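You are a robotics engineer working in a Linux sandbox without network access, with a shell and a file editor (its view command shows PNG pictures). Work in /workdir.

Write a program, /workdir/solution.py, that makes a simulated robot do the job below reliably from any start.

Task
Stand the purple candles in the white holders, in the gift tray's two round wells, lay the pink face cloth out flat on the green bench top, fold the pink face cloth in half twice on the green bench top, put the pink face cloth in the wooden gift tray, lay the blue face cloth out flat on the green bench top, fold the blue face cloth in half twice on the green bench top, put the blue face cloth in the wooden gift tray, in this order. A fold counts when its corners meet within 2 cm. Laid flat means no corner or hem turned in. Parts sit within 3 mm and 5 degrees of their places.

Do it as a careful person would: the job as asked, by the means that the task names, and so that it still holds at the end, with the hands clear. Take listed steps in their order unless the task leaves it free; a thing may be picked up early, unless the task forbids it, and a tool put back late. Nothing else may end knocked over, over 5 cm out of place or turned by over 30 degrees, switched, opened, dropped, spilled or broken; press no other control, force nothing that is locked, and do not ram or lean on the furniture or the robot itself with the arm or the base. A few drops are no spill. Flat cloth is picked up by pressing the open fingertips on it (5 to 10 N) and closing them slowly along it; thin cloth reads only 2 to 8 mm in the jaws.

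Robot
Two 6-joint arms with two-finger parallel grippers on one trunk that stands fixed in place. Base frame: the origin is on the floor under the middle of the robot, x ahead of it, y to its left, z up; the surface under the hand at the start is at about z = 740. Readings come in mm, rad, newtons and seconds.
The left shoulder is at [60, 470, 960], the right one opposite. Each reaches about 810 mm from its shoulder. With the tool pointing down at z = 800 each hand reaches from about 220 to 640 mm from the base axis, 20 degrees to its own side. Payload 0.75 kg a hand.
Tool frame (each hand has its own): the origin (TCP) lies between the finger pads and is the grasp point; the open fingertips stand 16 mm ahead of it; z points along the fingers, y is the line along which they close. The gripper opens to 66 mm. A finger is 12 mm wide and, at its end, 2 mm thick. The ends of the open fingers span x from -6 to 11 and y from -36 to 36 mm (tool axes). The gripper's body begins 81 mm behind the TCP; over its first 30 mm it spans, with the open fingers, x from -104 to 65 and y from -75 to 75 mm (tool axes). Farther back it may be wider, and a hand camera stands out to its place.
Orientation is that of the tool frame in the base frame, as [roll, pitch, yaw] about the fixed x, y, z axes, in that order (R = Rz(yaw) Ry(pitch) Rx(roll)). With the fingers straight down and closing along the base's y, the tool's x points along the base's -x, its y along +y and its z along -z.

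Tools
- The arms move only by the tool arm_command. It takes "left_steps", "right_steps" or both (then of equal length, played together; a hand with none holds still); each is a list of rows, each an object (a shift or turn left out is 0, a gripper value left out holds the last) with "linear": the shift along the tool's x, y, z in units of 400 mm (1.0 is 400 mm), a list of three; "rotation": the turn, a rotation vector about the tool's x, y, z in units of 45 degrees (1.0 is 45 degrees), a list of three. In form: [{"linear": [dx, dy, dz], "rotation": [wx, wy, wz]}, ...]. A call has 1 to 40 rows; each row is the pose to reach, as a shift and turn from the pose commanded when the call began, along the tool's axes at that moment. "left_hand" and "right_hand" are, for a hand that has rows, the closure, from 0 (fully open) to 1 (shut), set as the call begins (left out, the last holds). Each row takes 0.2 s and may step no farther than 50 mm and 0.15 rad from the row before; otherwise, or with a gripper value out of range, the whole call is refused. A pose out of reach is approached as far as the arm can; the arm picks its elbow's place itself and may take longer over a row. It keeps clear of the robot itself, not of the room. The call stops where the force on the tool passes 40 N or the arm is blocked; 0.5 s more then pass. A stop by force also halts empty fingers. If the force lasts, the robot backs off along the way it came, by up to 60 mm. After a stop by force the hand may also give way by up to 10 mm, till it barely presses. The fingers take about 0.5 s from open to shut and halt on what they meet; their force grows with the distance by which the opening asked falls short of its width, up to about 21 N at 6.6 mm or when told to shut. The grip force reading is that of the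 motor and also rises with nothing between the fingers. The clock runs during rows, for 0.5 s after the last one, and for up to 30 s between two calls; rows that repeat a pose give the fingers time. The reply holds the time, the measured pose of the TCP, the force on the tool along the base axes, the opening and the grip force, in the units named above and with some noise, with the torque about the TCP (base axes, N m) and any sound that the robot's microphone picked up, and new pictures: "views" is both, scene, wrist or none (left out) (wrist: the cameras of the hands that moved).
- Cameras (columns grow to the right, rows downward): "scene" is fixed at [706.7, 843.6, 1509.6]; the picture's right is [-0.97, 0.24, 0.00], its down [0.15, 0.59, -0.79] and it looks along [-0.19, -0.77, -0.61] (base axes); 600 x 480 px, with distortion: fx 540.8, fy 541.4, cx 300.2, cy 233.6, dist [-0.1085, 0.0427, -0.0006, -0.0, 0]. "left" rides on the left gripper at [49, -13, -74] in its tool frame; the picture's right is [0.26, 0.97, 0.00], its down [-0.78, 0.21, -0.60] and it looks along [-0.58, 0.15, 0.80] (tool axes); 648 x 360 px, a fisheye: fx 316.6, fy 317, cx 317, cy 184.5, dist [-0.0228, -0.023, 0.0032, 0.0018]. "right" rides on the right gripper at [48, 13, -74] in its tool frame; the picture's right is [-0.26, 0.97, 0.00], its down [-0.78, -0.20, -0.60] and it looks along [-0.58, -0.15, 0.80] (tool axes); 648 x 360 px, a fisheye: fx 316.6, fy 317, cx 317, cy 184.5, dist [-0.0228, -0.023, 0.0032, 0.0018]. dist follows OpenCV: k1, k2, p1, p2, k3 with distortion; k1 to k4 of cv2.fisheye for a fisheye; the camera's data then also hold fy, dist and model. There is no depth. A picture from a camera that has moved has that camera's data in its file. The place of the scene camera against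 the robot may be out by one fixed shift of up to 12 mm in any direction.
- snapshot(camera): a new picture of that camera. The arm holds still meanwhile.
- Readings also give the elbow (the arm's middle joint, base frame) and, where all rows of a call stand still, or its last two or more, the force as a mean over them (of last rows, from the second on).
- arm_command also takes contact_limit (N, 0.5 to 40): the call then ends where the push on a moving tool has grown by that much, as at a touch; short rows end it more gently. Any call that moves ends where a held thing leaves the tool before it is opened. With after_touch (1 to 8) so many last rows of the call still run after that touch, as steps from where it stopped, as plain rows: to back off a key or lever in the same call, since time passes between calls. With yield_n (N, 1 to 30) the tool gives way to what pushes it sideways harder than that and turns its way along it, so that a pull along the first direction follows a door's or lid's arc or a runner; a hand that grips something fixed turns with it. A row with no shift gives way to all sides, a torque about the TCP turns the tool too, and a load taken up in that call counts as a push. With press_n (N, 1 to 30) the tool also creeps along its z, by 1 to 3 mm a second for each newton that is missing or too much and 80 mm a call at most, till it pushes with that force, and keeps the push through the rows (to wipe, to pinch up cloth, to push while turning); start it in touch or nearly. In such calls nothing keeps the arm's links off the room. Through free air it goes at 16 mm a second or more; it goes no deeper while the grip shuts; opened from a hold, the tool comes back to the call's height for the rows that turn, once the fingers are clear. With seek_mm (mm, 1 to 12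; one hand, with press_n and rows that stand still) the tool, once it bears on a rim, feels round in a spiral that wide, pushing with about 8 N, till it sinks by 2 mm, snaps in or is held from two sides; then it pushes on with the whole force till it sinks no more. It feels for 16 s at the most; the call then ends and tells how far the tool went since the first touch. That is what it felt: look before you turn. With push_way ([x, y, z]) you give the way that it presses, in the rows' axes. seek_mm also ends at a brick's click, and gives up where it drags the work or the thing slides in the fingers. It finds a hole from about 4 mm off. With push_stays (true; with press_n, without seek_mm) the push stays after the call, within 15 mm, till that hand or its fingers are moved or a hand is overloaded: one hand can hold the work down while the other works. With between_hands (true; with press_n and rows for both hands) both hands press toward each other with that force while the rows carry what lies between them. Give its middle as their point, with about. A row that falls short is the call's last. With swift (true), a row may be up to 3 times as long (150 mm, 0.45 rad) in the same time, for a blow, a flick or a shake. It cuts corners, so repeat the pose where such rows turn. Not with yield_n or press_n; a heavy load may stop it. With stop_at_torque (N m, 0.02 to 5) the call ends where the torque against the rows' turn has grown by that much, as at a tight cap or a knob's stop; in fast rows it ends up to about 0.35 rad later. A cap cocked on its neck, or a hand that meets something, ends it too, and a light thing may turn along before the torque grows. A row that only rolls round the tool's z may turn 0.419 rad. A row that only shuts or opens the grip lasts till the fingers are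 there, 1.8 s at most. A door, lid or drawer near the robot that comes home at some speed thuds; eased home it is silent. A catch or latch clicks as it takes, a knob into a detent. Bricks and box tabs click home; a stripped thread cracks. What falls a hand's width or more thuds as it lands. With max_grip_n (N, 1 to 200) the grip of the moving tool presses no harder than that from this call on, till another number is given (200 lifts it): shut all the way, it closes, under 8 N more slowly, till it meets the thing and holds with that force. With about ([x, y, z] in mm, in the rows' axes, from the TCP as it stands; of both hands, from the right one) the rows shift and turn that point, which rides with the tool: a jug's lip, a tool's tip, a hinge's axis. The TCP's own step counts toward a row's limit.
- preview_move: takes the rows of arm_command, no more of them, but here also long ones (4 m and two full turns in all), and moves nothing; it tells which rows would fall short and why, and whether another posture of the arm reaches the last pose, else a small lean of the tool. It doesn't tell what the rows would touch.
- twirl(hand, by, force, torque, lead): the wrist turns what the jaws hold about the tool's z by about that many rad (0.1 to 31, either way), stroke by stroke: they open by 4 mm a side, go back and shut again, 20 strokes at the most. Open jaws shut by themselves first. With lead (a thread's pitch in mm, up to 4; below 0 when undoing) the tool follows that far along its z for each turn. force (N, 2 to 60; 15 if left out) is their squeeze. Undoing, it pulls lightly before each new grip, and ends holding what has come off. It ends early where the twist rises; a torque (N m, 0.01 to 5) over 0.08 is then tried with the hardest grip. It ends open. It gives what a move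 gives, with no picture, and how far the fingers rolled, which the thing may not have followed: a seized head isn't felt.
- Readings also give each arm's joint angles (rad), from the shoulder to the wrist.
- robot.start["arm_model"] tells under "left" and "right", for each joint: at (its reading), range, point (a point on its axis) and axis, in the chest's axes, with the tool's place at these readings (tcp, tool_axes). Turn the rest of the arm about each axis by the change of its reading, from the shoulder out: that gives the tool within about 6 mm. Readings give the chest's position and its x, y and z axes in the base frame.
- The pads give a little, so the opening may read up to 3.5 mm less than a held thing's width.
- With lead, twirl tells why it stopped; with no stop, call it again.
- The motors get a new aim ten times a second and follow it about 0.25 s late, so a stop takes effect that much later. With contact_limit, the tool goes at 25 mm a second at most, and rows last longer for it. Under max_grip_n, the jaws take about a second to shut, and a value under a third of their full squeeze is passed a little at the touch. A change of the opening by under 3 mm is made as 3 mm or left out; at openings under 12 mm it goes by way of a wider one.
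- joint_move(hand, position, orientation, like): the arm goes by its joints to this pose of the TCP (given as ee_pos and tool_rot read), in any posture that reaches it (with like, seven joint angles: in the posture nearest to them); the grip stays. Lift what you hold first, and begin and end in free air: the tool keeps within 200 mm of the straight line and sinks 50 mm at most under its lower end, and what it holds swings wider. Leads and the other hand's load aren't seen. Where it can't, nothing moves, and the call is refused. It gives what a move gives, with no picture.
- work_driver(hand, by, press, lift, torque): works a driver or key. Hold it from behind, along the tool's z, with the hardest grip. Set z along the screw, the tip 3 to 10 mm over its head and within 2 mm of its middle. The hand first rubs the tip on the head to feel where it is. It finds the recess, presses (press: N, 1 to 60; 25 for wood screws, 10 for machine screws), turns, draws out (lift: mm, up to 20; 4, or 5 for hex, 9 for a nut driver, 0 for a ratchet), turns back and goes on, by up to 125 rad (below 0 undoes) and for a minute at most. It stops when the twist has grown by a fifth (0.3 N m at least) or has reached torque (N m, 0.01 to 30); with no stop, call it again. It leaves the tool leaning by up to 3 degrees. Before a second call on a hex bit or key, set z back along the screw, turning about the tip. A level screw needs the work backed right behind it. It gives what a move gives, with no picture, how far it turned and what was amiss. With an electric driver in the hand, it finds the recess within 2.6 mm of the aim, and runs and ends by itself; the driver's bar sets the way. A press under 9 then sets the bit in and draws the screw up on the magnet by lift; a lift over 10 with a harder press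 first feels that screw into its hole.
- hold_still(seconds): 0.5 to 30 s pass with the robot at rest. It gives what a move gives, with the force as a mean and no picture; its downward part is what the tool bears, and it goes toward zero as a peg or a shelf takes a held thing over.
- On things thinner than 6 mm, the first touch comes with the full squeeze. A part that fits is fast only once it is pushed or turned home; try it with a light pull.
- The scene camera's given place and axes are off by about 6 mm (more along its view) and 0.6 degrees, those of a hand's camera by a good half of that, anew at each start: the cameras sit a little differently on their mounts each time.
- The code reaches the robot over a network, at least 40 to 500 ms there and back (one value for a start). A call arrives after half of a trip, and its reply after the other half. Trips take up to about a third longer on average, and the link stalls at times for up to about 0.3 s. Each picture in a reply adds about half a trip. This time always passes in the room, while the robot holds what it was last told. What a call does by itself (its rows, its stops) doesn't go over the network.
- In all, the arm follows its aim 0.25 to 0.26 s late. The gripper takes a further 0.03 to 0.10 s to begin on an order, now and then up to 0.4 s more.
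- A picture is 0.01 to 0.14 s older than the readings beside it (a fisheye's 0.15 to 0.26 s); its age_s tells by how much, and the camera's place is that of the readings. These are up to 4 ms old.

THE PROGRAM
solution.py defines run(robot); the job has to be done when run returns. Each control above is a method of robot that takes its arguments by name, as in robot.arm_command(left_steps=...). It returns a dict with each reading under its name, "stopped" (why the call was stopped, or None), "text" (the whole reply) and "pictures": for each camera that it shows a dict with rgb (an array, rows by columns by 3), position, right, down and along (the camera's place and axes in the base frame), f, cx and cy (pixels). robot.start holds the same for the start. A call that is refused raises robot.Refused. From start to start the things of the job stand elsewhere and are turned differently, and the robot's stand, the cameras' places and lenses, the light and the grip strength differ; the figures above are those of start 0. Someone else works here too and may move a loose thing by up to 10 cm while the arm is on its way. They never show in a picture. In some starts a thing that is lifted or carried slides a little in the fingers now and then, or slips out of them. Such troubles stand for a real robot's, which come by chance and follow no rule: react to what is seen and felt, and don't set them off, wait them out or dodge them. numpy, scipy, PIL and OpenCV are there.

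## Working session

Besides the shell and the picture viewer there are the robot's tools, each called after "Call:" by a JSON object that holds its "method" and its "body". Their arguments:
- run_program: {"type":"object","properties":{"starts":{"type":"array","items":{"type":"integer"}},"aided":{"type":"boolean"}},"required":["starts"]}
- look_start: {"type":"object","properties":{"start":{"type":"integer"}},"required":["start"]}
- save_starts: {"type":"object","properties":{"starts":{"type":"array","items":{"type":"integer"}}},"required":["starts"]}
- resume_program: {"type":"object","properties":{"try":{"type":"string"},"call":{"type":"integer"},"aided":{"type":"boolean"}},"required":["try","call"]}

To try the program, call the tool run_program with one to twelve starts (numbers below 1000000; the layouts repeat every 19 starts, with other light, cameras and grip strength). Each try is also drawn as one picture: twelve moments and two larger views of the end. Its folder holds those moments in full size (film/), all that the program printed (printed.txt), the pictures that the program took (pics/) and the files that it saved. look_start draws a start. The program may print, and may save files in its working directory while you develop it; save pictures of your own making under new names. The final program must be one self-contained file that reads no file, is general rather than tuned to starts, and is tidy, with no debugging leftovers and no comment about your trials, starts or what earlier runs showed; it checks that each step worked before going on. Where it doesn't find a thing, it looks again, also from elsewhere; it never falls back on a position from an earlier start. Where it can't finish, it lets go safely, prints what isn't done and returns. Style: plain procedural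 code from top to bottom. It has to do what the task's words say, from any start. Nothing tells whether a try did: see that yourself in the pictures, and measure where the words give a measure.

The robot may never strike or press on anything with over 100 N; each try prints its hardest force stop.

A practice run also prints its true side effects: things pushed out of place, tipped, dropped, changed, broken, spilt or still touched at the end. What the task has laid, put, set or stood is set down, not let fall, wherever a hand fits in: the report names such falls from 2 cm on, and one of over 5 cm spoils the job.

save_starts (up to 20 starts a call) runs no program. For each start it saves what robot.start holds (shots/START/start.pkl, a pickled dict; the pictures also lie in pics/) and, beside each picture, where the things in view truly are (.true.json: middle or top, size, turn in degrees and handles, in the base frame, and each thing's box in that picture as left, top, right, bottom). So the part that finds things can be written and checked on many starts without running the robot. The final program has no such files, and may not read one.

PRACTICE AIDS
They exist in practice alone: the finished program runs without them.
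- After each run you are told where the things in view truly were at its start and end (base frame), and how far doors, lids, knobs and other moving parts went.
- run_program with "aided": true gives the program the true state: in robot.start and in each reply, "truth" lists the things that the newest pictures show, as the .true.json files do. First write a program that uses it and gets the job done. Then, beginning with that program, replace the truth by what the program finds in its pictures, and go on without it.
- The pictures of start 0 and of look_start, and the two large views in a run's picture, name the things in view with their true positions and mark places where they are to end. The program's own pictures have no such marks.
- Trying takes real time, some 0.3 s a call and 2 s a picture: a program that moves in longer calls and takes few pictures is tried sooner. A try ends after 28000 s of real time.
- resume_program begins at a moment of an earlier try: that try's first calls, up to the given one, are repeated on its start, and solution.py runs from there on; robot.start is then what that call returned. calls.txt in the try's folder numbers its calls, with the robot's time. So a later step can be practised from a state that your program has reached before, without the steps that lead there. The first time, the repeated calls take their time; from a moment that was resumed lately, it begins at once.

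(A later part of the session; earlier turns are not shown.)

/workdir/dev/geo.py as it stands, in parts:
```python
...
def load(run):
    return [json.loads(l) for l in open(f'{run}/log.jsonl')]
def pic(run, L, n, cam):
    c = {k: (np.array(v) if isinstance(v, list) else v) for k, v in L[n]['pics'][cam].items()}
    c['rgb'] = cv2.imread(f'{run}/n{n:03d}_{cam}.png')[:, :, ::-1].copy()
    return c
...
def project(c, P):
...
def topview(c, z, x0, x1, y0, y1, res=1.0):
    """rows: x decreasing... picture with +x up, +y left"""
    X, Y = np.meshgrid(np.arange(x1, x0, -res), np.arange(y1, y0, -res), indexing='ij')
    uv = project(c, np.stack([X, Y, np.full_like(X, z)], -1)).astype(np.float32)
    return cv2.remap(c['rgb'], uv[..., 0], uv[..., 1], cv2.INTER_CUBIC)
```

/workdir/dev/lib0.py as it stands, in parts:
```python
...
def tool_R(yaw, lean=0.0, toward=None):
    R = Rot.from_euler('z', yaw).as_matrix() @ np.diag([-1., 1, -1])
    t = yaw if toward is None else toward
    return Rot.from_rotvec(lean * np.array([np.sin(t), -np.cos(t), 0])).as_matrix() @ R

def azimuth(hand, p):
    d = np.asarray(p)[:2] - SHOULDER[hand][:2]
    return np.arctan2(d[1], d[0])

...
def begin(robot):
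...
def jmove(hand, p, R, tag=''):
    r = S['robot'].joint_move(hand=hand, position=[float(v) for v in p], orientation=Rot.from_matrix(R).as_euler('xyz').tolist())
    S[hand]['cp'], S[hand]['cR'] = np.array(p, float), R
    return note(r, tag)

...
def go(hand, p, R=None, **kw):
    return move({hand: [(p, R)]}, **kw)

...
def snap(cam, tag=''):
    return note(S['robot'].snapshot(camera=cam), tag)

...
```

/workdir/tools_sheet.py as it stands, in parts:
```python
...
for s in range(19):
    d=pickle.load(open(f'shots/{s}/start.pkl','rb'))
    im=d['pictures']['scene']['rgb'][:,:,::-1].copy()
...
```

View /workdir/view/a.png

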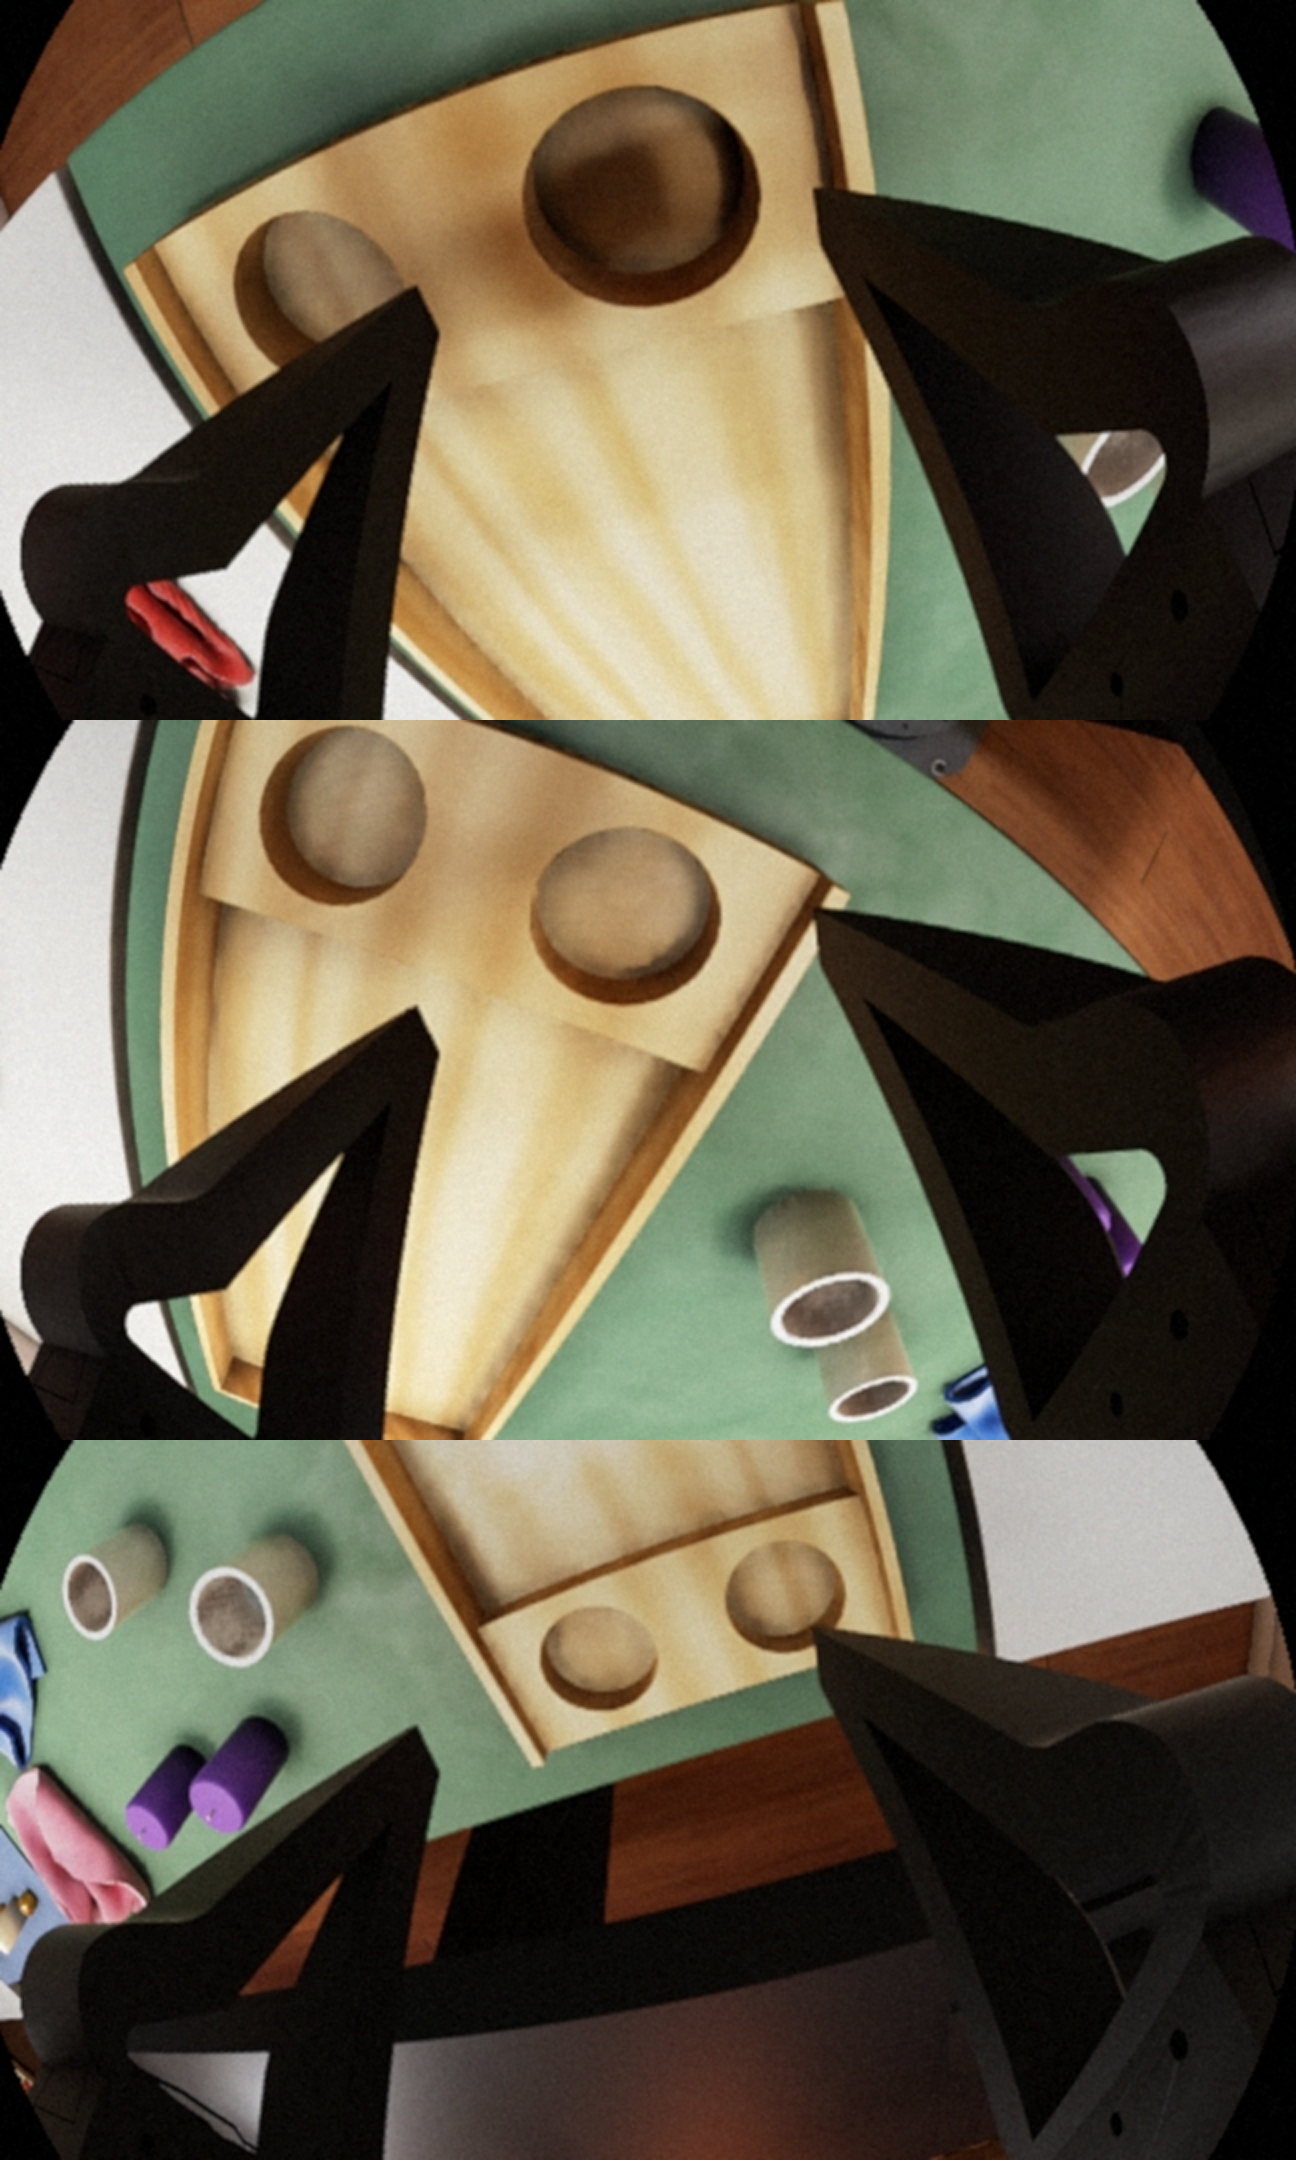

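```bash
cd /workdir; cat > dev/fit_tray.py <<'E'
import sys; sys.path.insert(0,'dev')
from geo import *
from scipy.optimize import least_squares
from scipy.ndimage import map_coordinates
def seg(a,b,n):
    a,b=np.array(a,float),np.array(b,float); t=(np.arange(n)+.5)[:,None]/n
    return a+(b-a)*t, np.tile((b-a)/np.linalg.norm(b-a),(n,1))
def circ(c,r,n):
    t=np.arange(n)*2*np.pi/n
    return np.array(c)+r*np.stack([np.cos(t),np.sin(t),0*t],1), np.stack([-np.sin(t),np.cos(t),0*t],1)
def model(g):
    zb,wx,wy,r,xb,zf=g
    parts=[seg([-200,90,34],[200,90,34],30),seg([-200,-90,34],[200,-90,34],30),seg([-200,83,34],[193,83,34],30),seg([-200,-83,34],[193,-83,34],30),
      seg([200,-90,34],[200,90,34],12),seg([193,-83,34],[193,83,34],12),seg([-200,-83,zb],[-200,83,zb],20),
      seg([-200,83,zb],[-129,83,zb],6),seg([-200,-83,zb],[-129,-83,zb],6),seg([xb,-83,zb],[xb,83,zb],14),
      circ([wx,wy,zb],r,36),circ([wx,-wy,zb],r,36),circ([wx,wy,zf],r,36),circ([wx,-wy,zf],r,36)]
    return np.vstack([p[0] for p in parts]),np.vstack([p[1] for p in parts])
def moved(c,x,piv):
    R=Rot.from_rotvec(x[:3]).as_matrix(); d=dict(c)
    d['position']=piv+R@(c['position']-piv)+x[3:]
    for k in('right','down','along'): d[k]=R@c[k]
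    return d
def prep(c):
    im=cv2.GaussianBlur(np.log(c['rgb'].astype(np.float32)+20),(0,0),0.8)
    dark=cv2.dilate(cv2.morphologyEx((c['rgb'].max(2)<38).astype(np.uint8),cv2.MORPH_OPEN,np.ones((7,7),np.uint8)),np.ones((7,7),np.uint8))
    return im,dark
def match(c,im,dark,P,T,W):
    uv=project(c,P); t=project(c,P+T*.5)-uv; t/=np.linalg.norm(t,axis=1,keepdims=True); n=np.stack([-t[:,1],t[:,0]],1)
    s=np.arange(-W-1,W+1.01,.5); q=(uv[:,None]+n[:,None]*s[None,:,None]).astype(np.float32)
    pr=cv2.remap(im,q[...,0],q[...,1],cv2.INTER_LINEAR); bad=cv2.remap(dark,q[...,0],q[...,1],cv2.INTER_NEAREST,borderValue=1)
    g=np.linalg.norm(pr[:,4:]-pr[:,:-4],axis=2)*(1-bad[:,2:-2]); s=s[2:-2]
    k=(g*np.exp(-.5*(s/W)**2)).argmax(1); i=np.arange(len(P))
    ok=(g[i,k]>.1)&(k>0)&(k<len(s)-1)&(bad[:,len(s)//2+2]==0)
    k=np.clip(k,1,len(s)-2); a,b,d=g[i,k-1],g[i,k],g[i,k+1]
    off=s[k]+.5*np.clip(.5*(a-d)/(a-2*b+d-1e-9),-1,1)
    return uv+n*off[:,None],n,ok
def visible(c,P,g,O):
    v=np.ones(len(P),bool); n=len(P)
    for j,sy in enumerate((1,-1)):
        sl=slice(n-72+36*j,n-36+36*j); p=P[sl]; cen=O+[g[1],sy*g[2],g[0]]
        q=p+(c['position']-p)*((cen[2]-p[:,2])/(c['position'][2]-p[:,2]))[:,None]
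        v[sl]=np.linalg.norm(q[:,:2]-cen[:2],axis=1)<g[3]-3
    return v
g=np.array([22,-165,42,26.5,-129,5.]); O=np.array([494,-290,740.])
views=[]
for s in (0,1,6,7):
    run=f'runs/003_start{s}'; L=load(run)
    for n in range(4,13):
        c=pic(run,L,n,'right'); im,dark=prep(c); piv=np.array(L[n]['right_ee_pos'])
        G=cv2.GaussianBlur(np.hypot(np.linalg.norm(cv2.Sobel(im,-1,1,0),axis=2),np.linalg.norm(cv2.Sobel(im,-1,0,1),axis=2)).clip(0,2)*(1-dark),(0,0),2.5)
        P,T=model(g); P=P+O; best=(-1,None)
        rng=np.random.default_rng(0); x=np.zeros(6); sd=np.array([.04,.04,.04,4,4,3])
        for it in range(8):
            X=x+rng.normal(size=(300,6))*sd; sc=[]
            for xx in X:
                uv=project(moved(c,xx,piv),P[:-72]).astype(np.float32)[None]
                sc.append(cv2.remap(G,uv[...,0],uv[...,1],cv2.INTER_LINEAR).sum())
            el=X[np.argsort(sc)[-15:]]; x=el.mean(0); sd=.5*sd+.5*el.std(0)
        views.append(dict(s=s,n=n,c=c,im=im,dark=dark,piv=piv,x=x))
for W in (6,4,3,2,2,2):
    for v in views:
        P,T=model(g); c=moved(v['c'],v['x'],v['piv']); q,n,ok=match(c,v['im'],v['dark'],P+O,T,W); ok&=visible(c,P+O,g,O); v['m']=(q,n,ok)
        f=lambda x:np.r_[(((project(moved(v['c'],x,v['piv']),P+O)-q)*n).sum(1))[ok],x/[.1,.1,.1,15,15,15]]
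        r=least_squares(f,v['x'],loss='cauchy',f_scale=.7,x_scale=[.01]*3+[1]*3); v['x']=r.x; v['e']=np.median(abs(r.fun))
    def fg(g):
        P,_=model(g)
        return np.concatenate([(((project(moved(v['c'],v['x'],v['piv']),P+O)-v['m'][0])*v['m'][1]).sum(1))[v['m'][2]] for v in views])
    g=least_squares(fg,g,loss='cauchy',f_scale=.7).x; print(np.round(g,2))
ims=[]
for v in views:
    print(v['s'],v['n'],np.round(np.degrees(v['x'][:3]),1),np.round(v['x'][3:],1),round(v['e'],2),v['m'][2].sum())
    if v['s']==0:
        im=v['c']['rgb'][:,:,::-1].copy()
        for p in project(moved(v['c'],v['x'],v['piv']),model(g)[0]+O): cv2.circle(im,(int(round(p[0])),int(round(p[1]))),1,(255,0,0),-1)
        ims.append(im)
cv2.imwrite('view/a.png',np.vstack([np.hstack(ims[k:k+3]) for k in (0,3,6)]))
E
python3 dev/fit_tray.py
```

```text
[  23.43 -164.96   41.78   25.59 -129.61    6.04]
[  23.69 -164.99   41.75   25.4  -129.85    6.18]
[  23.86 -165.04   41.7    25.33 -130.02    6.29]
[  23.98 -165.1    41.65   25.29 -130.15    6.43]
[  24.08 -165.14   41.61   25.27 -130.22    6.54]
[  24.15 -165.17   41.58   25.25 -130.29    6.62]
0 4 [ 3.2 -1.1 -5.4] [ 1.   2.9 -4.1] 0.22 282
0 5 [ 3.1 -1.1 -6. ] [ 2.1  2.5 -3.5] 0.24 259
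0 6 [ 3.1 -1.1 -6.1] [ 1.5  1.8 -2.6] 0.21 225
0 7 [ 3.  -1.2 -6.3] [ 2.   1.8 -2.3] 0.28 175
0 8 [ 3.7 -5.5 -4.2] [ 1.  -0.5 -4.8] 0.46 148
0 9 [ 3.3 -0.2 -5.9] [ 3.7  3.7 -1.7] 0.47 213
0 10 [ 3.  -1.2 -6.1] [ 2.8  4.6 -2.6] 0.24 226
0 11 [ 4.4 -6.1 -4.8] [-5.9  7.1 -5.7] 0.59 112
0 12 [ 2.7 -1.5 -5.6] [-4.5  8.4 -2.9] 0.28 180
1 4 [-4.5 -4.3  4.8] [ 6.6  0.1 -0.1] 0.19 268
1 5 [-4.  -3.7  6.7] [5.6 2.2 0.3] 0.2 264
1 6 [-3.4 -3.5  7.2] [3.5 3.7 0.7] 0.26 265
1 7 [-4.1 -5.6  7.1] [ 0.3  5.9 -1.7] 0.51 201
1 8 [ 2.2 -4.8  8.9] [-0.2  0.8  4. ] 0.49 129
1 9 [ 3.1 -5.5  6. ] [ 0.5  1.  -4.5] 0.45 159
1 10 [-3.3 -3.4  7.3] [2.3 3.9 0. ] 0.28 207
1 11 [-3.7 -3.4  7.1] [1.2 3.3 0.3] 0.31 128
1 12 [-5.1 -2.8  5.6] [ 1.9 -0.5  0.3] 0.26 183
6 4 [1.1 0.2 2. ] [-5.1  1.  -3. ] 0.19 280
6 5 [0.9 0.1 1.7] [-4.3  0.7 -2.1] 0.19 260
6 6 [-0.1 -2.7  1. ] [-8.5  0.9 -4. ] 0.51 236
6 7 [0.9 0.1 1.5] [-4.1 -1.2 -0.9] 0.3 168
6 8 [ 0.4 -0.1  1.3] [-3.8  0.5 -0.9] 0.31 152
6 9 [ 0.6 -0.   1.4] [-4.  -2.7 -1.3] 0.27 202
6 10 [0.7 0.1 1.5] [-4.4 -2.  -1.8] 0.26 225
6 11 [-2.  -3.  -0.3] [-7.8  0.4 -0.6] 0.38 132
6 12 [ 1.2 -0.5  1.8] [-0.9 -1.  -2.3] 0.28 187
7 4 [3.4 2.  1.2] [-2.6  6.2 -1.6] 0.21 282
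7 5 [ 2.9  1.6 -0. ] [-1.   5.1 -0.6] 0.23 264
7 6 [ 2.9  1.7 -0.3] [-0.6  2.4  0.4] 0.26 219
7 7 [ 2.7  1.6 -0.7] [0.5 1.5 0.6] 0.24 169
7 8 [ 2.3  0.9 -1. ] [0.2 3.2 0.2] 0.32 158
7 9 [ 2.4  1.4 -0.9] [-1.5  2.9  0.4] 0.23 201
7 10 [ 2.7  1.5 -0.4] [-2.6  4.   0.2] 0.25 230
7 11 [ 2.2  1.2 -0.3] [-5.6  4.1  0.8] 0.26 110
7 12 [3.6 1.3 0.7] [-6.7  1.7 -0.3] 0.27 175
```

View /workdir/view/a.png

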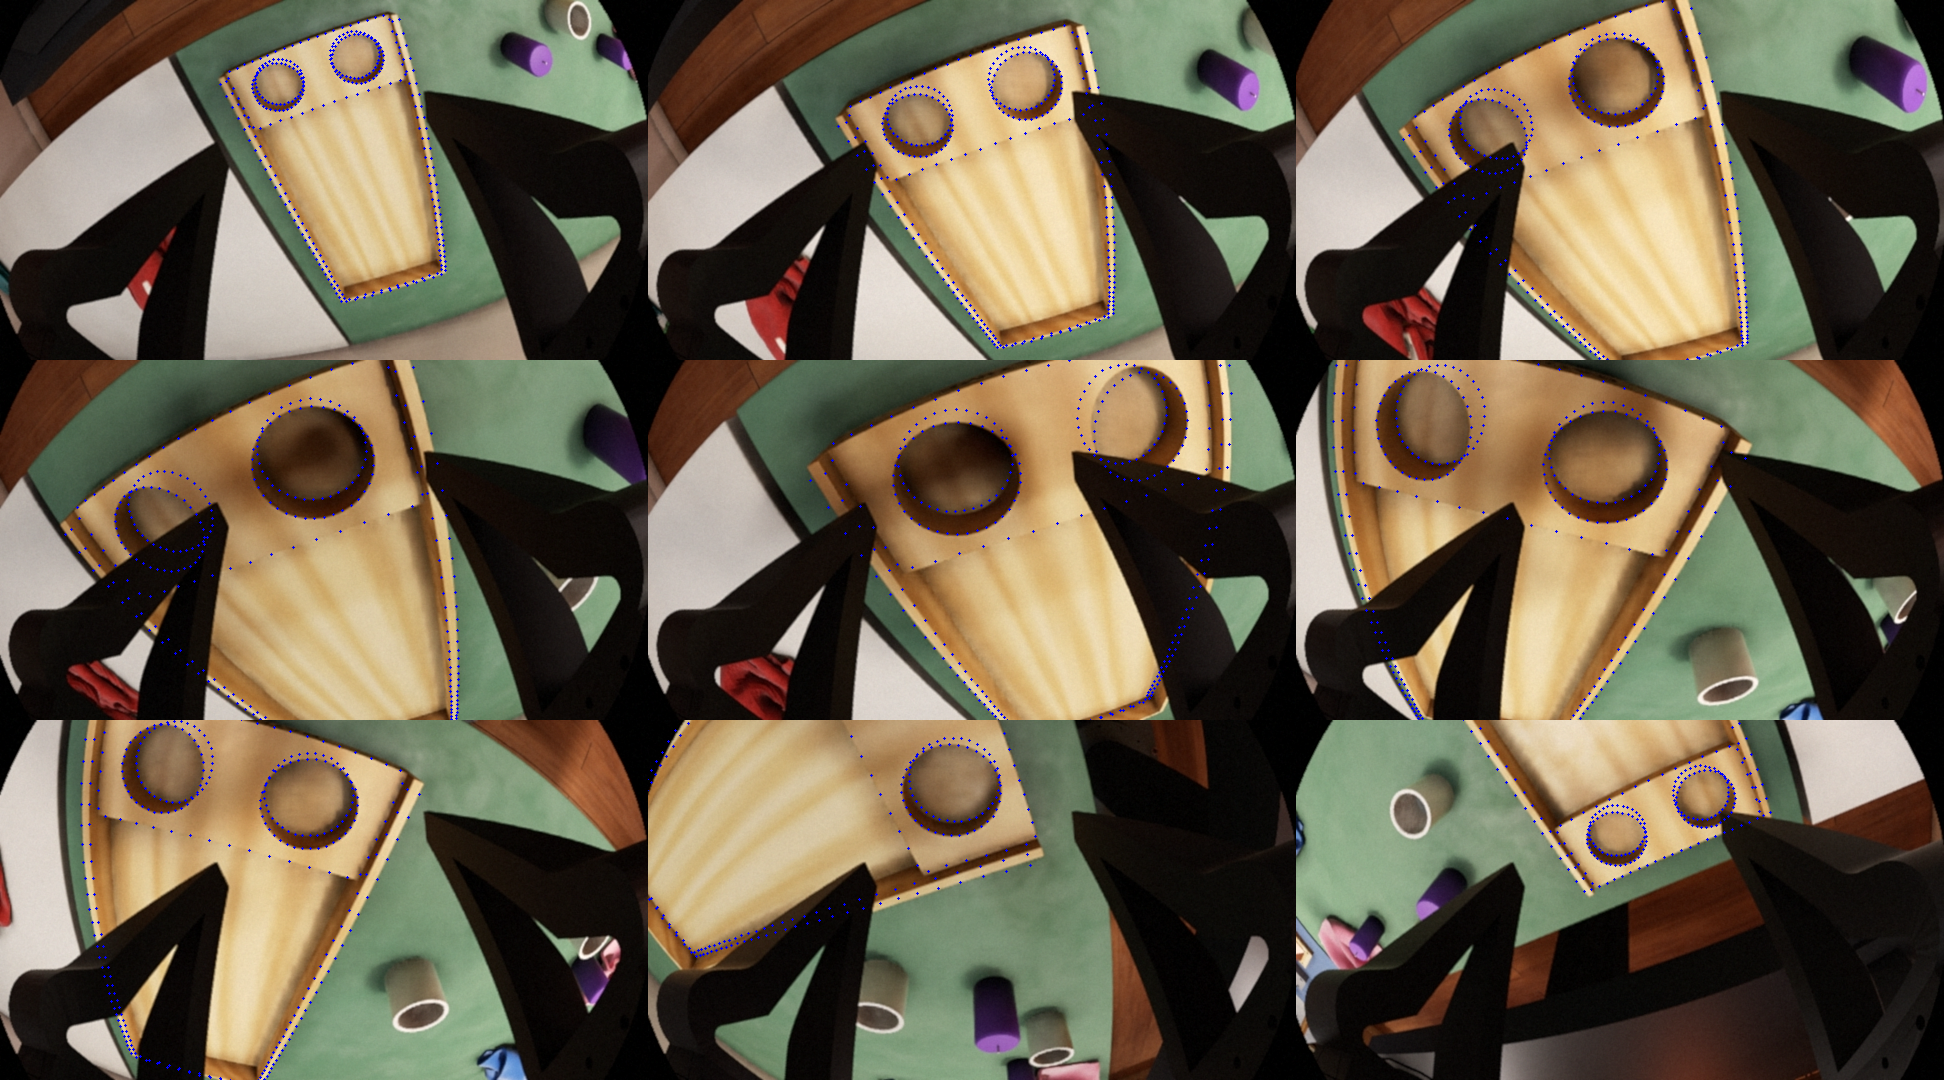

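```bash
cd /workdir; cat > dev/e2.py <<'E'

def run(robot):
    begin(robot)
    d = np.radians
    PL = [(330, 300, 1000, -60, 0), (300, 130, 900, -90, 0), (450, 130, 900, -110, 0), (560, 200, 900, -110, 20), (560, 330, 900, -100, 10), (420, 250, 870, -90, 0), (300, 300, 870, -70, 0), (400, 150, 1100, -90, 0), (400, 30, 880, -90, 0), (500, 0, 880, -90, 30), (330, -60, 880, -80, 10), (380, 100, 880, -20, 0), (380, 100, 880, -170, 0)]
    PR = [(300, -290, 1000, 0, 0), (330, -250, 850, 0, 0), (330, -330, 850, 0, 0), (480, -290, 880, 0, 0), (600, -290, 880, 150, 15), (330, -100, 880, -60, 0), (480, -100, 880, -90, 0), (550, -50, 880, -90, 25), (400, 0, 880, -90, 0), (300, 60, 880, -70, 10), (400, -150, 1100, -50, 0), (380, -120, 880, -10, 0), (380, -120, 880, -110, 0)]
    jmove('right', [250, -450, 1050], tool_R(0))
    for h, PP in (('left', PL), ('right', PR)):
        for x, y, z, yaw, lean in PP:
            p = [x, y, z]
            go(h, p, tool_R(d(yaw), d(lean), azimuth(h, p)), wait=2, views='wrist', tag='cal')
        jmove(h, [250, 450 if h == 'left' else -450, 1050], tool_R(0))
    snap('scene')
E
cat dev/lib0.py dev/e2.py > solution.py
```

```text
(no output)
```

Call:
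{"method": "run_program", "body": {"starts": [0,1,4,7]}}

```text
start 0: the program ran to its end; ended at 64 s after 30 calls; force stops 0; side effects: none; picture: runs/004_start0/film.png
truly, at the start (base frame, mm): white votive holder middle [331.0, 32.0, 764.0], turned -83.0 degrees; purple votive candle middle [387.0, 139.0, 774.0], turned 161.0 degrees; white votive holder middle [456.0, -109.0, 764.0], turned 68.0 degrees; purple votive candle middle [367.0, -56.0, 774.0], turned 115.0 degrees; pink face cloth middle [356.0, 273.0, 757.0], its own corners [[355.0, 360.0, 743.0], [314.0, 243.0, 743.0], [354.0, 227.0, 757.0], [446.0, 385.0, 743.0]], 44% lying open; green bench top top [599.0, -5.0, 740.0], turned -90.0 degrees; wooden gift tray top [526.0, -290.0, 745.0], turned -90.0 degrees; blue face cloth middle [626.0, 234.0, 768.0], its own corners [[625.0, 303.0, 743.0], [617.0, 196.0, 744.0], [596.0, 134.0, 743.0], [679.0, 230.0, 754.0]], 20% lying open; wooden gift tray middle [494.0, -290.0, 757.0], turned -90.0 degrees; lantern knob middle [359.0, 490.0, 754.0], turned 90.0 degrees; cream pillar candle middle [359.0, 565.0, 778.0], turned -90.0 degrees; lantern roof middle [519.0, 555.0, 776.0], turned -90.0 degrees
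truly, at the end (base frame, mm): white votive holder middle [331.0, 32.0, 764.0], turned -83.0 degrees; purple votive candle middle [387.0, 139.0, 774.0], turned 161.0 degrees; white votive holder middle [456.0, -109.0, 764.0], turned 68.0 degrees; purple votive candle middle [367.0, -56.0, 774.0], turned 115.0 degrees; pink face cloth middle [356.0, 273.0, 757.0], its own corners [[355.0, 360.0, 743.0], [314.0, 243.0, 743.0], [354.0, 227.0, 757.0], [446.0, 385.0, 743.0]], 44% lying open; green bench top top [599.0, -5.0, 740.0], turned -90.0 degrees; wooden gift tray top [526.0, -290.0, 745.0], turned -90.0 degrees; blue face cloth middle [626.0, 234.0, 768.0], its own corners [[625.0, 303.0, 743.0], [617.0, 196.0, 744.0], [596.0, 134.0, 743.0], [679.0, 230.0, 754.0]], 20% lying open; lantern knob middle [359.0, 490.0, 754.0], turned 90.0 degrees; cream pillar candle middle [359.0, 565.0, 778.0], turned -90.0 degrees; wooden gift tray middle [494.0, -290.0, 757.0], turned -90.0 degrees; lantern roof middle [519.0, 555.0, 776.0], turned -90.0 degrees; red t-shirt middle [505.0, -638.0, 771.0], its own corners (two of the hem, then the upper outer ends) [[434.0, -640.0, 741.0], [496.0, -639.0, 742.0], [534.0, -734.0, 741.0], [447.0, -558.0, 746.0]], the middle of its top edge [588.0, -636.0, 743.0], 19% lying open

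start 1: the program ran to its end; ended at 62 s after 30 calls; force stops 0; side effects: none; picture: runs/004_start1/film.png
truly, at the start (base frame, mm): white votive holder middle [304.0, 125.0, 764.0], turned 178.0 degrees; purple votive candle middle [358.0, -108.0, 774.0], turned 140.0 degrees; white votive holder middle [469.0, -126.0, 764.0], turned -1.0 degrees; purple votive candle middle [313.0, -25.0, 774.0], turned -24.0 degrees; pink face cloth middle [372.0, 292.0, 758.0], its own corners [[366.0, 367.0, 743.0], [330.0, 258.0, 743.0], [375.0, 246.0, 754.0], [463.0, 382.0, 743.0]], 40% lying open; green bench top top [599.0, -5.0, 740.0], turned -90.0 degrees; wooden gift tray top [526.0, -290.0, 745.0], turned -90.0 degrees; blue face cloth middle [604.0, 311.0, 766.0], its own corners [[610.0, 375.0, 743.0], [606.0, 272.0, 743.0], [566.0, 199.0, 747.0], [657.0, 304.0, 768.0]], 25% lying open; lantern knob middle [359.0, 490.0, 754.0], turned 90.0 degrees; cream pillar candle middle [359.0, 565.0, 778.0], turned -90.0 degrees; lantern roof middle [519.0, 555.0, 776.0], turned -90.0 degrees; wooden gift tray middle [494.0, -290.0, 757.0], turned -90.0 degrees
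truly, at the end (base frame, mm): white votive holder middle [304.0, 125.0, 764.0], turned 178.0 degrees; purple votive candle middle [358.0, -108.0, 774.0], turned 140.0 degrees; white votive holder middle [469.0, -126.0, 764.0], turned -1.0 degrees; purple votive candle middle [313.0, -25.0, 774.0], turned -24.0 degrees; pink face cloth middle [372.0, 292.0, 758.0], its own corners [[366.0, 367.0, 743.0], [330.0, 258.0, 743.0], [375.0, 246.0, 754.0], [463.0, 382.0, 743.0]], 40% lying open; green bench top top [599.0, -5.0, 740.0], turned -90.0 degrees; wooden gift tray top [526.0, -290.0, 745.0], turned -90.0 degrees; blue face cloth middle [604.0, 311.0, 766.0], its own corners [[610.0, 375.0, 743.0], [606.0, 272.0, 743.0], [566.0, 199.0, 747.0], [657.0, 304.0, 768.0]], 25% lying open; lantern knob middle [359.0, 490.0, 754.0], turned 90.0 degrees; cream pillar candle middle [359.0, 565.0, 778.0], turned -90.0 degrees; wooden gift tray middle [494.0, -290.0, 757.0], turned -90.0 degrees; lantern roof middle [519.0, 555.0, 776.0], turned -90.0 degrees; red t-shirt middle [505.0, -638.0, 771.0], its own corners (two of the hem, then the upper outer ends) [[434.0, -640.0, 741.0], [496.0, -639.0, 742.0], [534.0, -734.0, 741.0], [447.0, -558.0, 746.0]], the middle of its top edge [588.0, -636.0, 743.0], 19% lying open

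start 4: the program ran to its end; ended at 63 s after 30 calls; force stops 0; side effects: none; picture: runs/004_start4/film.png
truly, at the start (base frame, mm): white votive holder middle [529.0, 68.0, 764.0], turned 55.0 degrees; purple votive candle middle [318.0, 16.0, 774.0], turned 157.0 degrees; white votive holder middle [398.0, 24.0, 764.0], turned 4.0 degrees; purple votive candle middle [416.0, 100.0, 774.0], turned -147.0 degrees; pink face cloth middle [383.0, 331.0, 757.0], its own corners [[393.0, 430.0, 743.0], [345.0, 317.0, 743.0], [405.0, 319.0, 754.0], [492.0, 414.0, 743.0]], 43% lying open; green bench top top [599.0, 95.0, 740.0], turned -90.0 degrees; wooden gift tray top [526.0, -190.0, 745.0], turned -90.0 degrees; blue face cloth middle [620.0, 393.0, 767.0], its own corners [[615.0, 468.0, 743.0], [615.0, 367.0, 744.0], [583.0, 284.0, 743.0], [678.0, 379.0, 767.0]], 20% lying open; wooden gift tray middle [494.0, -190.0, 757.0], turned -90.0 degrees; lantern knob middle [359.0, 590.0, 754.0], turned 90.0 degrees; cream pillar candle middle [359.0, 665.0, 778.0], turned -90.0 degrees; lantern roof middle [519.0, 655.0, 776.0], turned -90.0 degrees
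truly, at the end (base frame, mm): white votive holder middle [529.0, 68.0, 764.0], turned 55.0 degrees; purple votive candle middle [318.0, 16.0, 774.0], turned 157.0 degrees; white votive holder middle [398.0, 24.0, 764.0], turned 4.0 degrees; purple votive candle middle [416.0, 100.0, 774.0], turned -147.0 degrees; pink face cloth middle [383.0, 331.0, 757.0], its own corners [[393.0, 430.0, 743.0], [345.0, 317.0, 743.0], [405.0, 319.0, 754.0], [492.0, 414.0, 743.0]], 43% lying open; green bench top top [599.0, 95.0, 740.0], turned -90.0 degrees; wooden gift tray top [526.0, -190.0, 745.0], turned -90.0 degrees; blue face cloth middle [620.0, 393.0, 767.0], its own corners [[615.0, 468.0, 743.0], [615.0, 367.0, 744.0], [583.0, 284.0, 743.0], [678.0, 379.0, 767.0]], 20% lying open; lantern knob middle [359.0, 590.0, 754.0], turned 90.0 degrees; cream pillar candle middle [359.0, 665.0, 778.0], turned -90.0 degrees; red t-shirt middle [505.0, -538.0, 771.0], its own corners (two of the hem, then the upper outer ends) [[434.0, -540.0, 741.0], [496.0, -539.0, 742.0], [534.0, -634.0, 741.0], [447.0, -458.0, 746.0]], the middle of its top edge [588.0, -536.0, 743.0], 19% lying open; brass candle cup middle [359.0, 745.0, 756.0], turned -90.0 degrees; lantern roof middle [519.0, 655.0, 776.0], turned -90.0 degrees

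start 7: the program ran to its end; ended at 65 s after 30 calls; force stops 0; side effects: none; picture: runs/004_start7/film.png
truly, at the start (base frame, mm): white votive holder middle [493.0, -34.0, 764.0], turned -106.0 degrees; purple votive candle middle [366.0, 35.0, 774.0], turned 170.0 degrees; white votive holder middle [429.0, -115.0, 764.0], turned 17.0 degrees; purple votive candle middle [355.0, -38.0, 774.0], turned -47.0 degrees; pink face cloth middle [356.0, 275.0, 758.0], its own corners [[360.0, 367.0, 743.0], [318.0, 262.0, 746.0], [381.0, 261.0, 773.0], [443.0, 375.0, 743.0]], 41% lying open; green bench top top [599.0, -5.0, 740.0], turned -90.0 degrees; wooden gift tray top [526.0, -290.0, 745.0], turned -90.0 degrees; blue face cloth middle [557.0, 210.0, 760.0], its own corners [[585.0, 278.0, 744.0], [563.0, 182.0, 744.0], [497.0, 119.0, 743.0], [487.0, 204.0, 760.0]], 29% lying open; wooden gift tray middle [494.0, -290.0, 757.0], turned -90.0 degrees; lantern knob middle [359.0, 490.0, 754.0], turned 90.0 degrees
truly, at the end (base frame, mm): white votive holder middle [493.0, -34.0, 764.0], turned -106.0 degrees; purple votive candle middle [366.0, 35.0, 774.0], turned 170.0 degrees; white votive holder middle [429.0, -115.0, 764.0], turned 17.0 degrees; purple votive candle middle [355.0, -38.0, 774.0], turned -47.0 degrees; pink face cloth middle [356.0, 275.0, 758.0], its own corners [[360.0, 367.0, 743.0], [318.0, 262.0, 746.0], [381.0, 261.0, 773.0], [443.0, 375.0, 743.0]], 41% lying open; green bench top top [599.0, -5.0, 740.0], turned -90.0 degrees; wooden gift tray top [526.0, -290.0, 745.0], turned -90.0 degrees; blue face cloth middle [557.0, 210.0, 760.0], its own corners [[585.0, 278.0, 744.0], [563.0, 182.0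, 744.0], [497.0, 119.0, 743.0], [487.0, 204.0, 760.0]], 29% lying open; lantern knob middle [359.0, 490.0, 754.0], turned 90.0 degrees; cream pillar candle middle [359.0, 565.0, 778.0], turned -90.0 degrees; brass candle cup middle [359.0, 645.0, 756.0], turned -90.0 degrees; wooden gift tray middle [494.0, -290.0, 757.0], turned -90.0 degrees; lantern roof middle [519.0, 555.0, 776.0], turned -90.0 degrees; red t-shirt middle [505.0, -638.0, 771.0], its own corners (two of the hem, then the upper outer ends) [[434.0, -640.0, 741.0], [496.0, -639.0, 742.0], [534.0, -734.0, 741.0], [447.0, -558.0, 746.0]], the middle of its top edge [588.0, -636.0, 743.0], 19% lying open
```

```bash
cd /workdir; cat > dev/fit_views.py <<'E'
import sys,pickle; sys.path.insert(0,'dev')
from geo import *
from scipy.optimize import least_squares
src=open('dev/fit_tray.py').read(); exec(src[src.index('def seg'):src.index('g=np.array([22')])
def world(s):
    T={}
    for t in json.load(open(f'shots/{s}/pics/000_scene.true.json'))['things']: T.setdefault(t['name'],[]).append(t)
    O=np.array([t for t in T['wooden gift tray'] if 'centre' in t][0]['centre'],float); O[2]=740
    P,Tn=model([24.2,-165.2,41.6,25.25,-130.3,6.6]); parts=[(P[:-72]+O,Tn[:-72])]
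    y=T['green bench top'][0]['top'][1]
    parts+=[seg([259,y-410,740],[259,y+410,740],60),seg([259,y-410,740],[939,y-410,740],40),seg([259,y+410,740],[939,y+410,740],40),seg([939,y-410,740],[939,y+410,740],40)]
    for t in T['white votive holder']: parts.append(circ(t['centre'][:2]+[788],24.3,24))
    for t in T['purple votive candle']: parts.append(circ(t['centre'][:2]+[802],19.3,16))
    return np.vstack([p[0] for p in parts]),np.vstack([p[1] for p in parts])
out=[]
for s in (0,1,4,7):
    run=f'runs/004_start{s}'; L=load(run); P,T=world(s); x0={'left':None,'right':None}; ims=[]
    for n,e in enumerate(L):
        if e['tag']!='cal': continue
        h=list(e['pics'])[0]; c=pic(run,L,n,h); im,dark=prep(c); piv=np.array(e[h+'_ee_pos'])
        G=cv2.GaussianBlur(np.hypot(np.linalg.norm(cv2.Sobel(im,-1,1,0),axis=2),np.linalg.norm(cv2.Sobel(im,-1,0,1),axis=2)).clip(0,1.5)*(1-dark),(0,0),2.5)
        vis=((P-c['position'])@c['along'])/np.linalg.norm(P-c['position'],axis=1)>.35; Pv,Tv=P[vis],T[vis]
        res=[]
        for seed in range(2):
            rng=np.random.default_rng(seed); x=np.zeros(6) if x0[h] is None else x0[h].copy(); sd=np.array([.04,.04,.05,4,4,3])*(1 if x0[h] is None or seed else .4)
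            for it in range(7):
                X=x+rng.normal(size=(250,6))*sd; sc=[]
                for xx in X:
                    uv=project(moved(c,xx,piv),Pv).astype(np.float32)[None]
                    sc.append(cv2.remap(G,uv[...,0],uv[...,1],cv2.INTER_LINEAR).sum())
                el=X[np.argsort(sc)[-12:]]; x=el.mean(0); sd=.45*sd+.5*el.std(0)
            for W in (6,4,3,2):
                q,nn,ok=match(moved(c,x,piv),im,dark,Pv,Tv,W)
                f=lambda x:np.r_[(((project(moved(c,x,piv),Pv)-q)*nn).sum(1))[ok],x/[.1,.1,.1,15,15,15]]
                r=least_squares(f,x,loss='cauchy',f_scale=.7,x_scale=[.01]*3+[1]*3); x=r.x
            res.append(((abs(r.fun)<.6).sum(),x,np.median(abs(r.fun))))
        k,x,med=max(res,key=lambda t:t[0]); x0[h]=x
        if s in(0,1): print(s,h[0],np.round(piv).astype(int),np.round(np.degrees(x[:3]),1),np.round(x[3:],1),k,round(med,2))
        out.append(dict(s=s,h=h,x=x,e=e,k=k,med=med,model=None))
pickle.dump(out,open('dev/views.pkl','wb'))
E
time python3 dev/fit_views.py
```

```text
0 l [331 299 992] [-2.2  0.5 -2.2] [ 6.6 -5.7 -7.9] 124 0.57
0 l [297 132 892] [-1.9 -0.1 -2.7] [ 5.6 -4.  -8.6] 90 0.72
0 l [450 130 895] [-1.2  1.4 -1.9] [ 2.  -0.3  1.8] 147 0.55
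0 l [560 201 881] [-1.2 -0.2 -1.2] [-3.6 -4.8 -2.8] 149 0.56
0 l [560 330 882] [-4.4  5.1 -4.2] [22.   9.8 13. ] 94 0.73
0 l [417 251 857] [-12.4   6.9  -2.2] [ 8.9  5.2 -1. ] 83 0.58
0 l [300 302 859] [-13.2  10.5  -5.3] [15.3  8.2 -3.3] 63 0.91
0 l [ 398  153 1093] [-1.9  0.8 -2.5] [-0.5 -1.1 -4.5] 205 0.51
0 l [401  33 873] [-1.4  0.5 -2. ] [-1.8 -1.1  0. ] 170 0.43
0 l [501   1 862] [-1.  -0.2 -1.5] [ 0.7 -0.8 -1.7] 104 0.38
0 l [330 -59 873] [-0.6  0.4 -1.6] [-3.3 -0.9  1.3] 178 0.37
0 l [380 102 864] [-1.5  0.6 -1.9] [-1.8 -3.2 -2.5] 61 0.21
0 l [379 102 865] [-3.3  4.5 -5.7] [-1.9 -2.4 -8. ] 54 0.93
0 r [ 296 -295  997] [ 3.2 -0.5 -5.4] [ 3.1  2.7 -2.2] 254 0.27
0 r [ 329 -253  848] [ 3.1 -1.1 -6.2] [ 1.7  2.  -2.2] 178 0.34
0 r [ 327 -331  843] [ 2.3 -1.6 -6.2] [ 2.8  1.6 -2.7] 151 0.27
0 r [ 473 -290  873] [ 3.5 -1.  -3.9] [ 9.6 -1.8 -3.7] 61 0.5
0 r [ 595 -290  871] [ 3.8 -0.7 -5. ] [ 2.9  5.7 -1.1] 127 0.41
0 r [ 505 -225  864] [ 3.8 -0.9 -6.3] [-1.4  2.3 -0.3] 172 0.38
0 r [ 481 -370  843] [ 2.7 -1.6 -6.4] [-1.4  2.9 -0.7] 184 0.36
0 r [ 522 -445  849] [ 4.6 -2.8 -4.7] [  4.4  14.7 -11.2] 86 0.2
0 r [ 592 -309  874] [ 2.6 -1.1 -5.6] [-0.6  5.2 -0. ] 157 0.45
0 r [ 655 -231  889] [ 5.9  7.2 -3.5] [17.   6.6  2.7] 82 0.76
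0 r [ 528 -275  972] [ 3.5 -0.6 -5.2] [-6.1  3.4 -9.2] 201 0.36
0 r [ 530 -272  976] [ 3.8 -1.  -5.3] [-3.4  3.8 -1.8] 211 0.36
0 r [ 530 -271  981] [ 3.8 -0.5 -4.9] [6.5 5.9 0.2] 160 0.39
1 l [331 299 990] [-3.9  0.6  1. ] [ 11.7 -12.4   1.9] 118 0.46
1 l [296 133 892] [-4.3 -0.2  0.5] [ 2.6 -7.1 -4.5] 144 0.53
1 l [450 131 893] [-4.6  0.7  0.4] [ 0.8 -9.5 -1.7] 162 0.51
1 l [560 199 879] [-4.6 -0.8  1.1] [-1.  -1.3 -0.8] 205 0.48
1 l [558 330 883] [-6.4 -3.   2.7] [-16.5  -9.6  -5.3] 123 0.71
1 l [419 250 857] [-7.2 -6.2  2.3] [-11.1  -0.8 -12.2] 94 0.74
1 l [301 298 859] [ -6.5 -10.7  -1.9] [-2.1 -1.  -6.8] 106 0.73
1 l [ 399  150 1093] [-3.7  0.5 -0.7] [-1.3 -3.1  8. ] 220 0.42
1 l [400  32 871] [-3.5  0.9  1.2] [-4.6 -0.3  8. ] 177 0.36
1 l [500   1 862] [-4.1  0.3  1.2] [0.7 0.7 5.4] 104 0.48
1 l [332 -58 873] [-3.2  1.6  0.5] [-1.1 -3.3  7.7] 172 0.37
1 l [381 102 864] [-2.8  0.5  0.9] [ 2.2 -9.3  1. ] 44 0.27
1 l [381 102 865] [-4.3  5.5 -7.2] [ -6.4 -10.6   0.8] 79 0.62
1 r [ 295 -293  994] [-4.6 -3.8  4.8] [8.  0.5 1.2] 241 0.28
1 r [ 327 -252  852] [-3.7 -3.5  7.2] [3.  4.5 0.2] 196 0.39
1 r [ 324 -333  845] [-4.2 -2.5  7.5] [3.3 4.  0.7] 162 0.27
1 r [ 475 -292  872] [-4.1 -2.2  7.9] [7.3 2.5 0.2] 78 0.43
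1 r [ 596 -291  871] [-0.9  0.9  7.6] [ 8.2 -2.2 -5.9] 89 0.37
1 r [ 504 -225  863] [-4.8 -1.7  6.2] [ 0.2  3.6 -3.8] 143 0.5
1 r [ 482 -372  843] [-5.  -1.1  6.8] [-3.4  3.2 -0.6] 179 0.33
1 r [ 524 -446  849] [ 1.4 -2.4  6.3] [-1.2  5.5  6.7] 52 0.27
1 r [ 591 -311  876] [-3.4 -0.2  6. ] [ 2.4  9.3 16.5] 87 0.66
1 r [ 658 -232  891] [-4.6  4.3  3.4] [ 3.9  6.6 12.5] 61 0.61
1 r [ 542 -273  967] [-2.5 -3.2  4.3] [ 7.2 -5.1 12.3] 119 0.54
1 r [ 542 -271  966] [ 0.9 -3.4  4.1] [ -0.7 -20.6  14. ] 105 0.76
1 r [ 540 -268  966] [-1.3 -1.2  3.9] [  1.2 -14.5   7.9] 63 0.85
real	0m29.890s
user	0m29.608s
sys	0m0.263s
```

```bash
cd /workdir; python3 - <<'E'
import sys,pickle; sys.path.insert(0,'dev')
from geo import *
L=load('runs/004_start0')
for e in L[20:25]: print(np.round(e['right_ee_pos']), e['right_joint angles'], e['stopped'])
# chroma scatter, bench region only
W=900; canv=[np.zeros((W,W,3),np.uint8) for _ in range(2)]
rng=np.random.default_rng(0)
def add(cv,px):
    l=np.log(px.astype(float)+8); u=l[:,0]-l[:,1]; v=l[:,2]-l[:,1]
    i=np.clip((W/2-v*W/3.2).astype(int),0,W-1); j=np.clip((W/2+u*W/3.2).astype(int),0,W-1); cv[i,j]=px
for s in range(19):
    d=pickle.load(open(f'shots/{s}/start.pkl','rb'))
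    y=[t for t in json.load(open(f'shots/{s}/pics/000_scene.true.json'))['things'] if t['name']=='green bench top'][0]['top'][1]
    for k,cam in enumerate(('scene','left','right')):
        c=d['pictures'][cam]; c['rgb']=cv2.GaussianBlur(c['rgb'],(0,0),.8)
        t=topview(c,740,270,800,y-400,y+480,2.5).reshape(-1,3); t=t[t.max(1)>45]
        add(canv[min(k,1)],t)
for cv in canv:
    for a in np.arange(-1.5,1.6,.5):
        p=int(W/2+a*W/3.2); cv[p,::4]=128; cv[::4,p]=128
        cv2.putText(cv,'%.1f'%a,(p,15),0,.45,(255,255,255)); cv2.putText(cv,'%.1f'%-a,(2,p),0,.45,(255,255,255))
cv2.imwrite('view/a.png',np.hstack(canv)[:,:,::-1])
E
```

```text
[ 595. -290.  871.] [0.325, 0.665, 0.0, 1.227, -0.002, 1.011, -2.293] None
[ 505. -225.  864.] [0.483, 0.536, 0.0, 1.473, 0.063, 0.972, -3.058] None
[ 481. -370.  843.] [0.183, 0.367, 0.0, 1.843, 0.148, 0.792, -2.904] None
[ 522. -445.  849.] [0.183, 0.374, 0.0, 1.874, -0.522, 0.639, -2.381] None
[ 592. -309.  874.] [0.26, 0.684, 0.0, 1.169, 0.101, 1.127, -2.768] None
```

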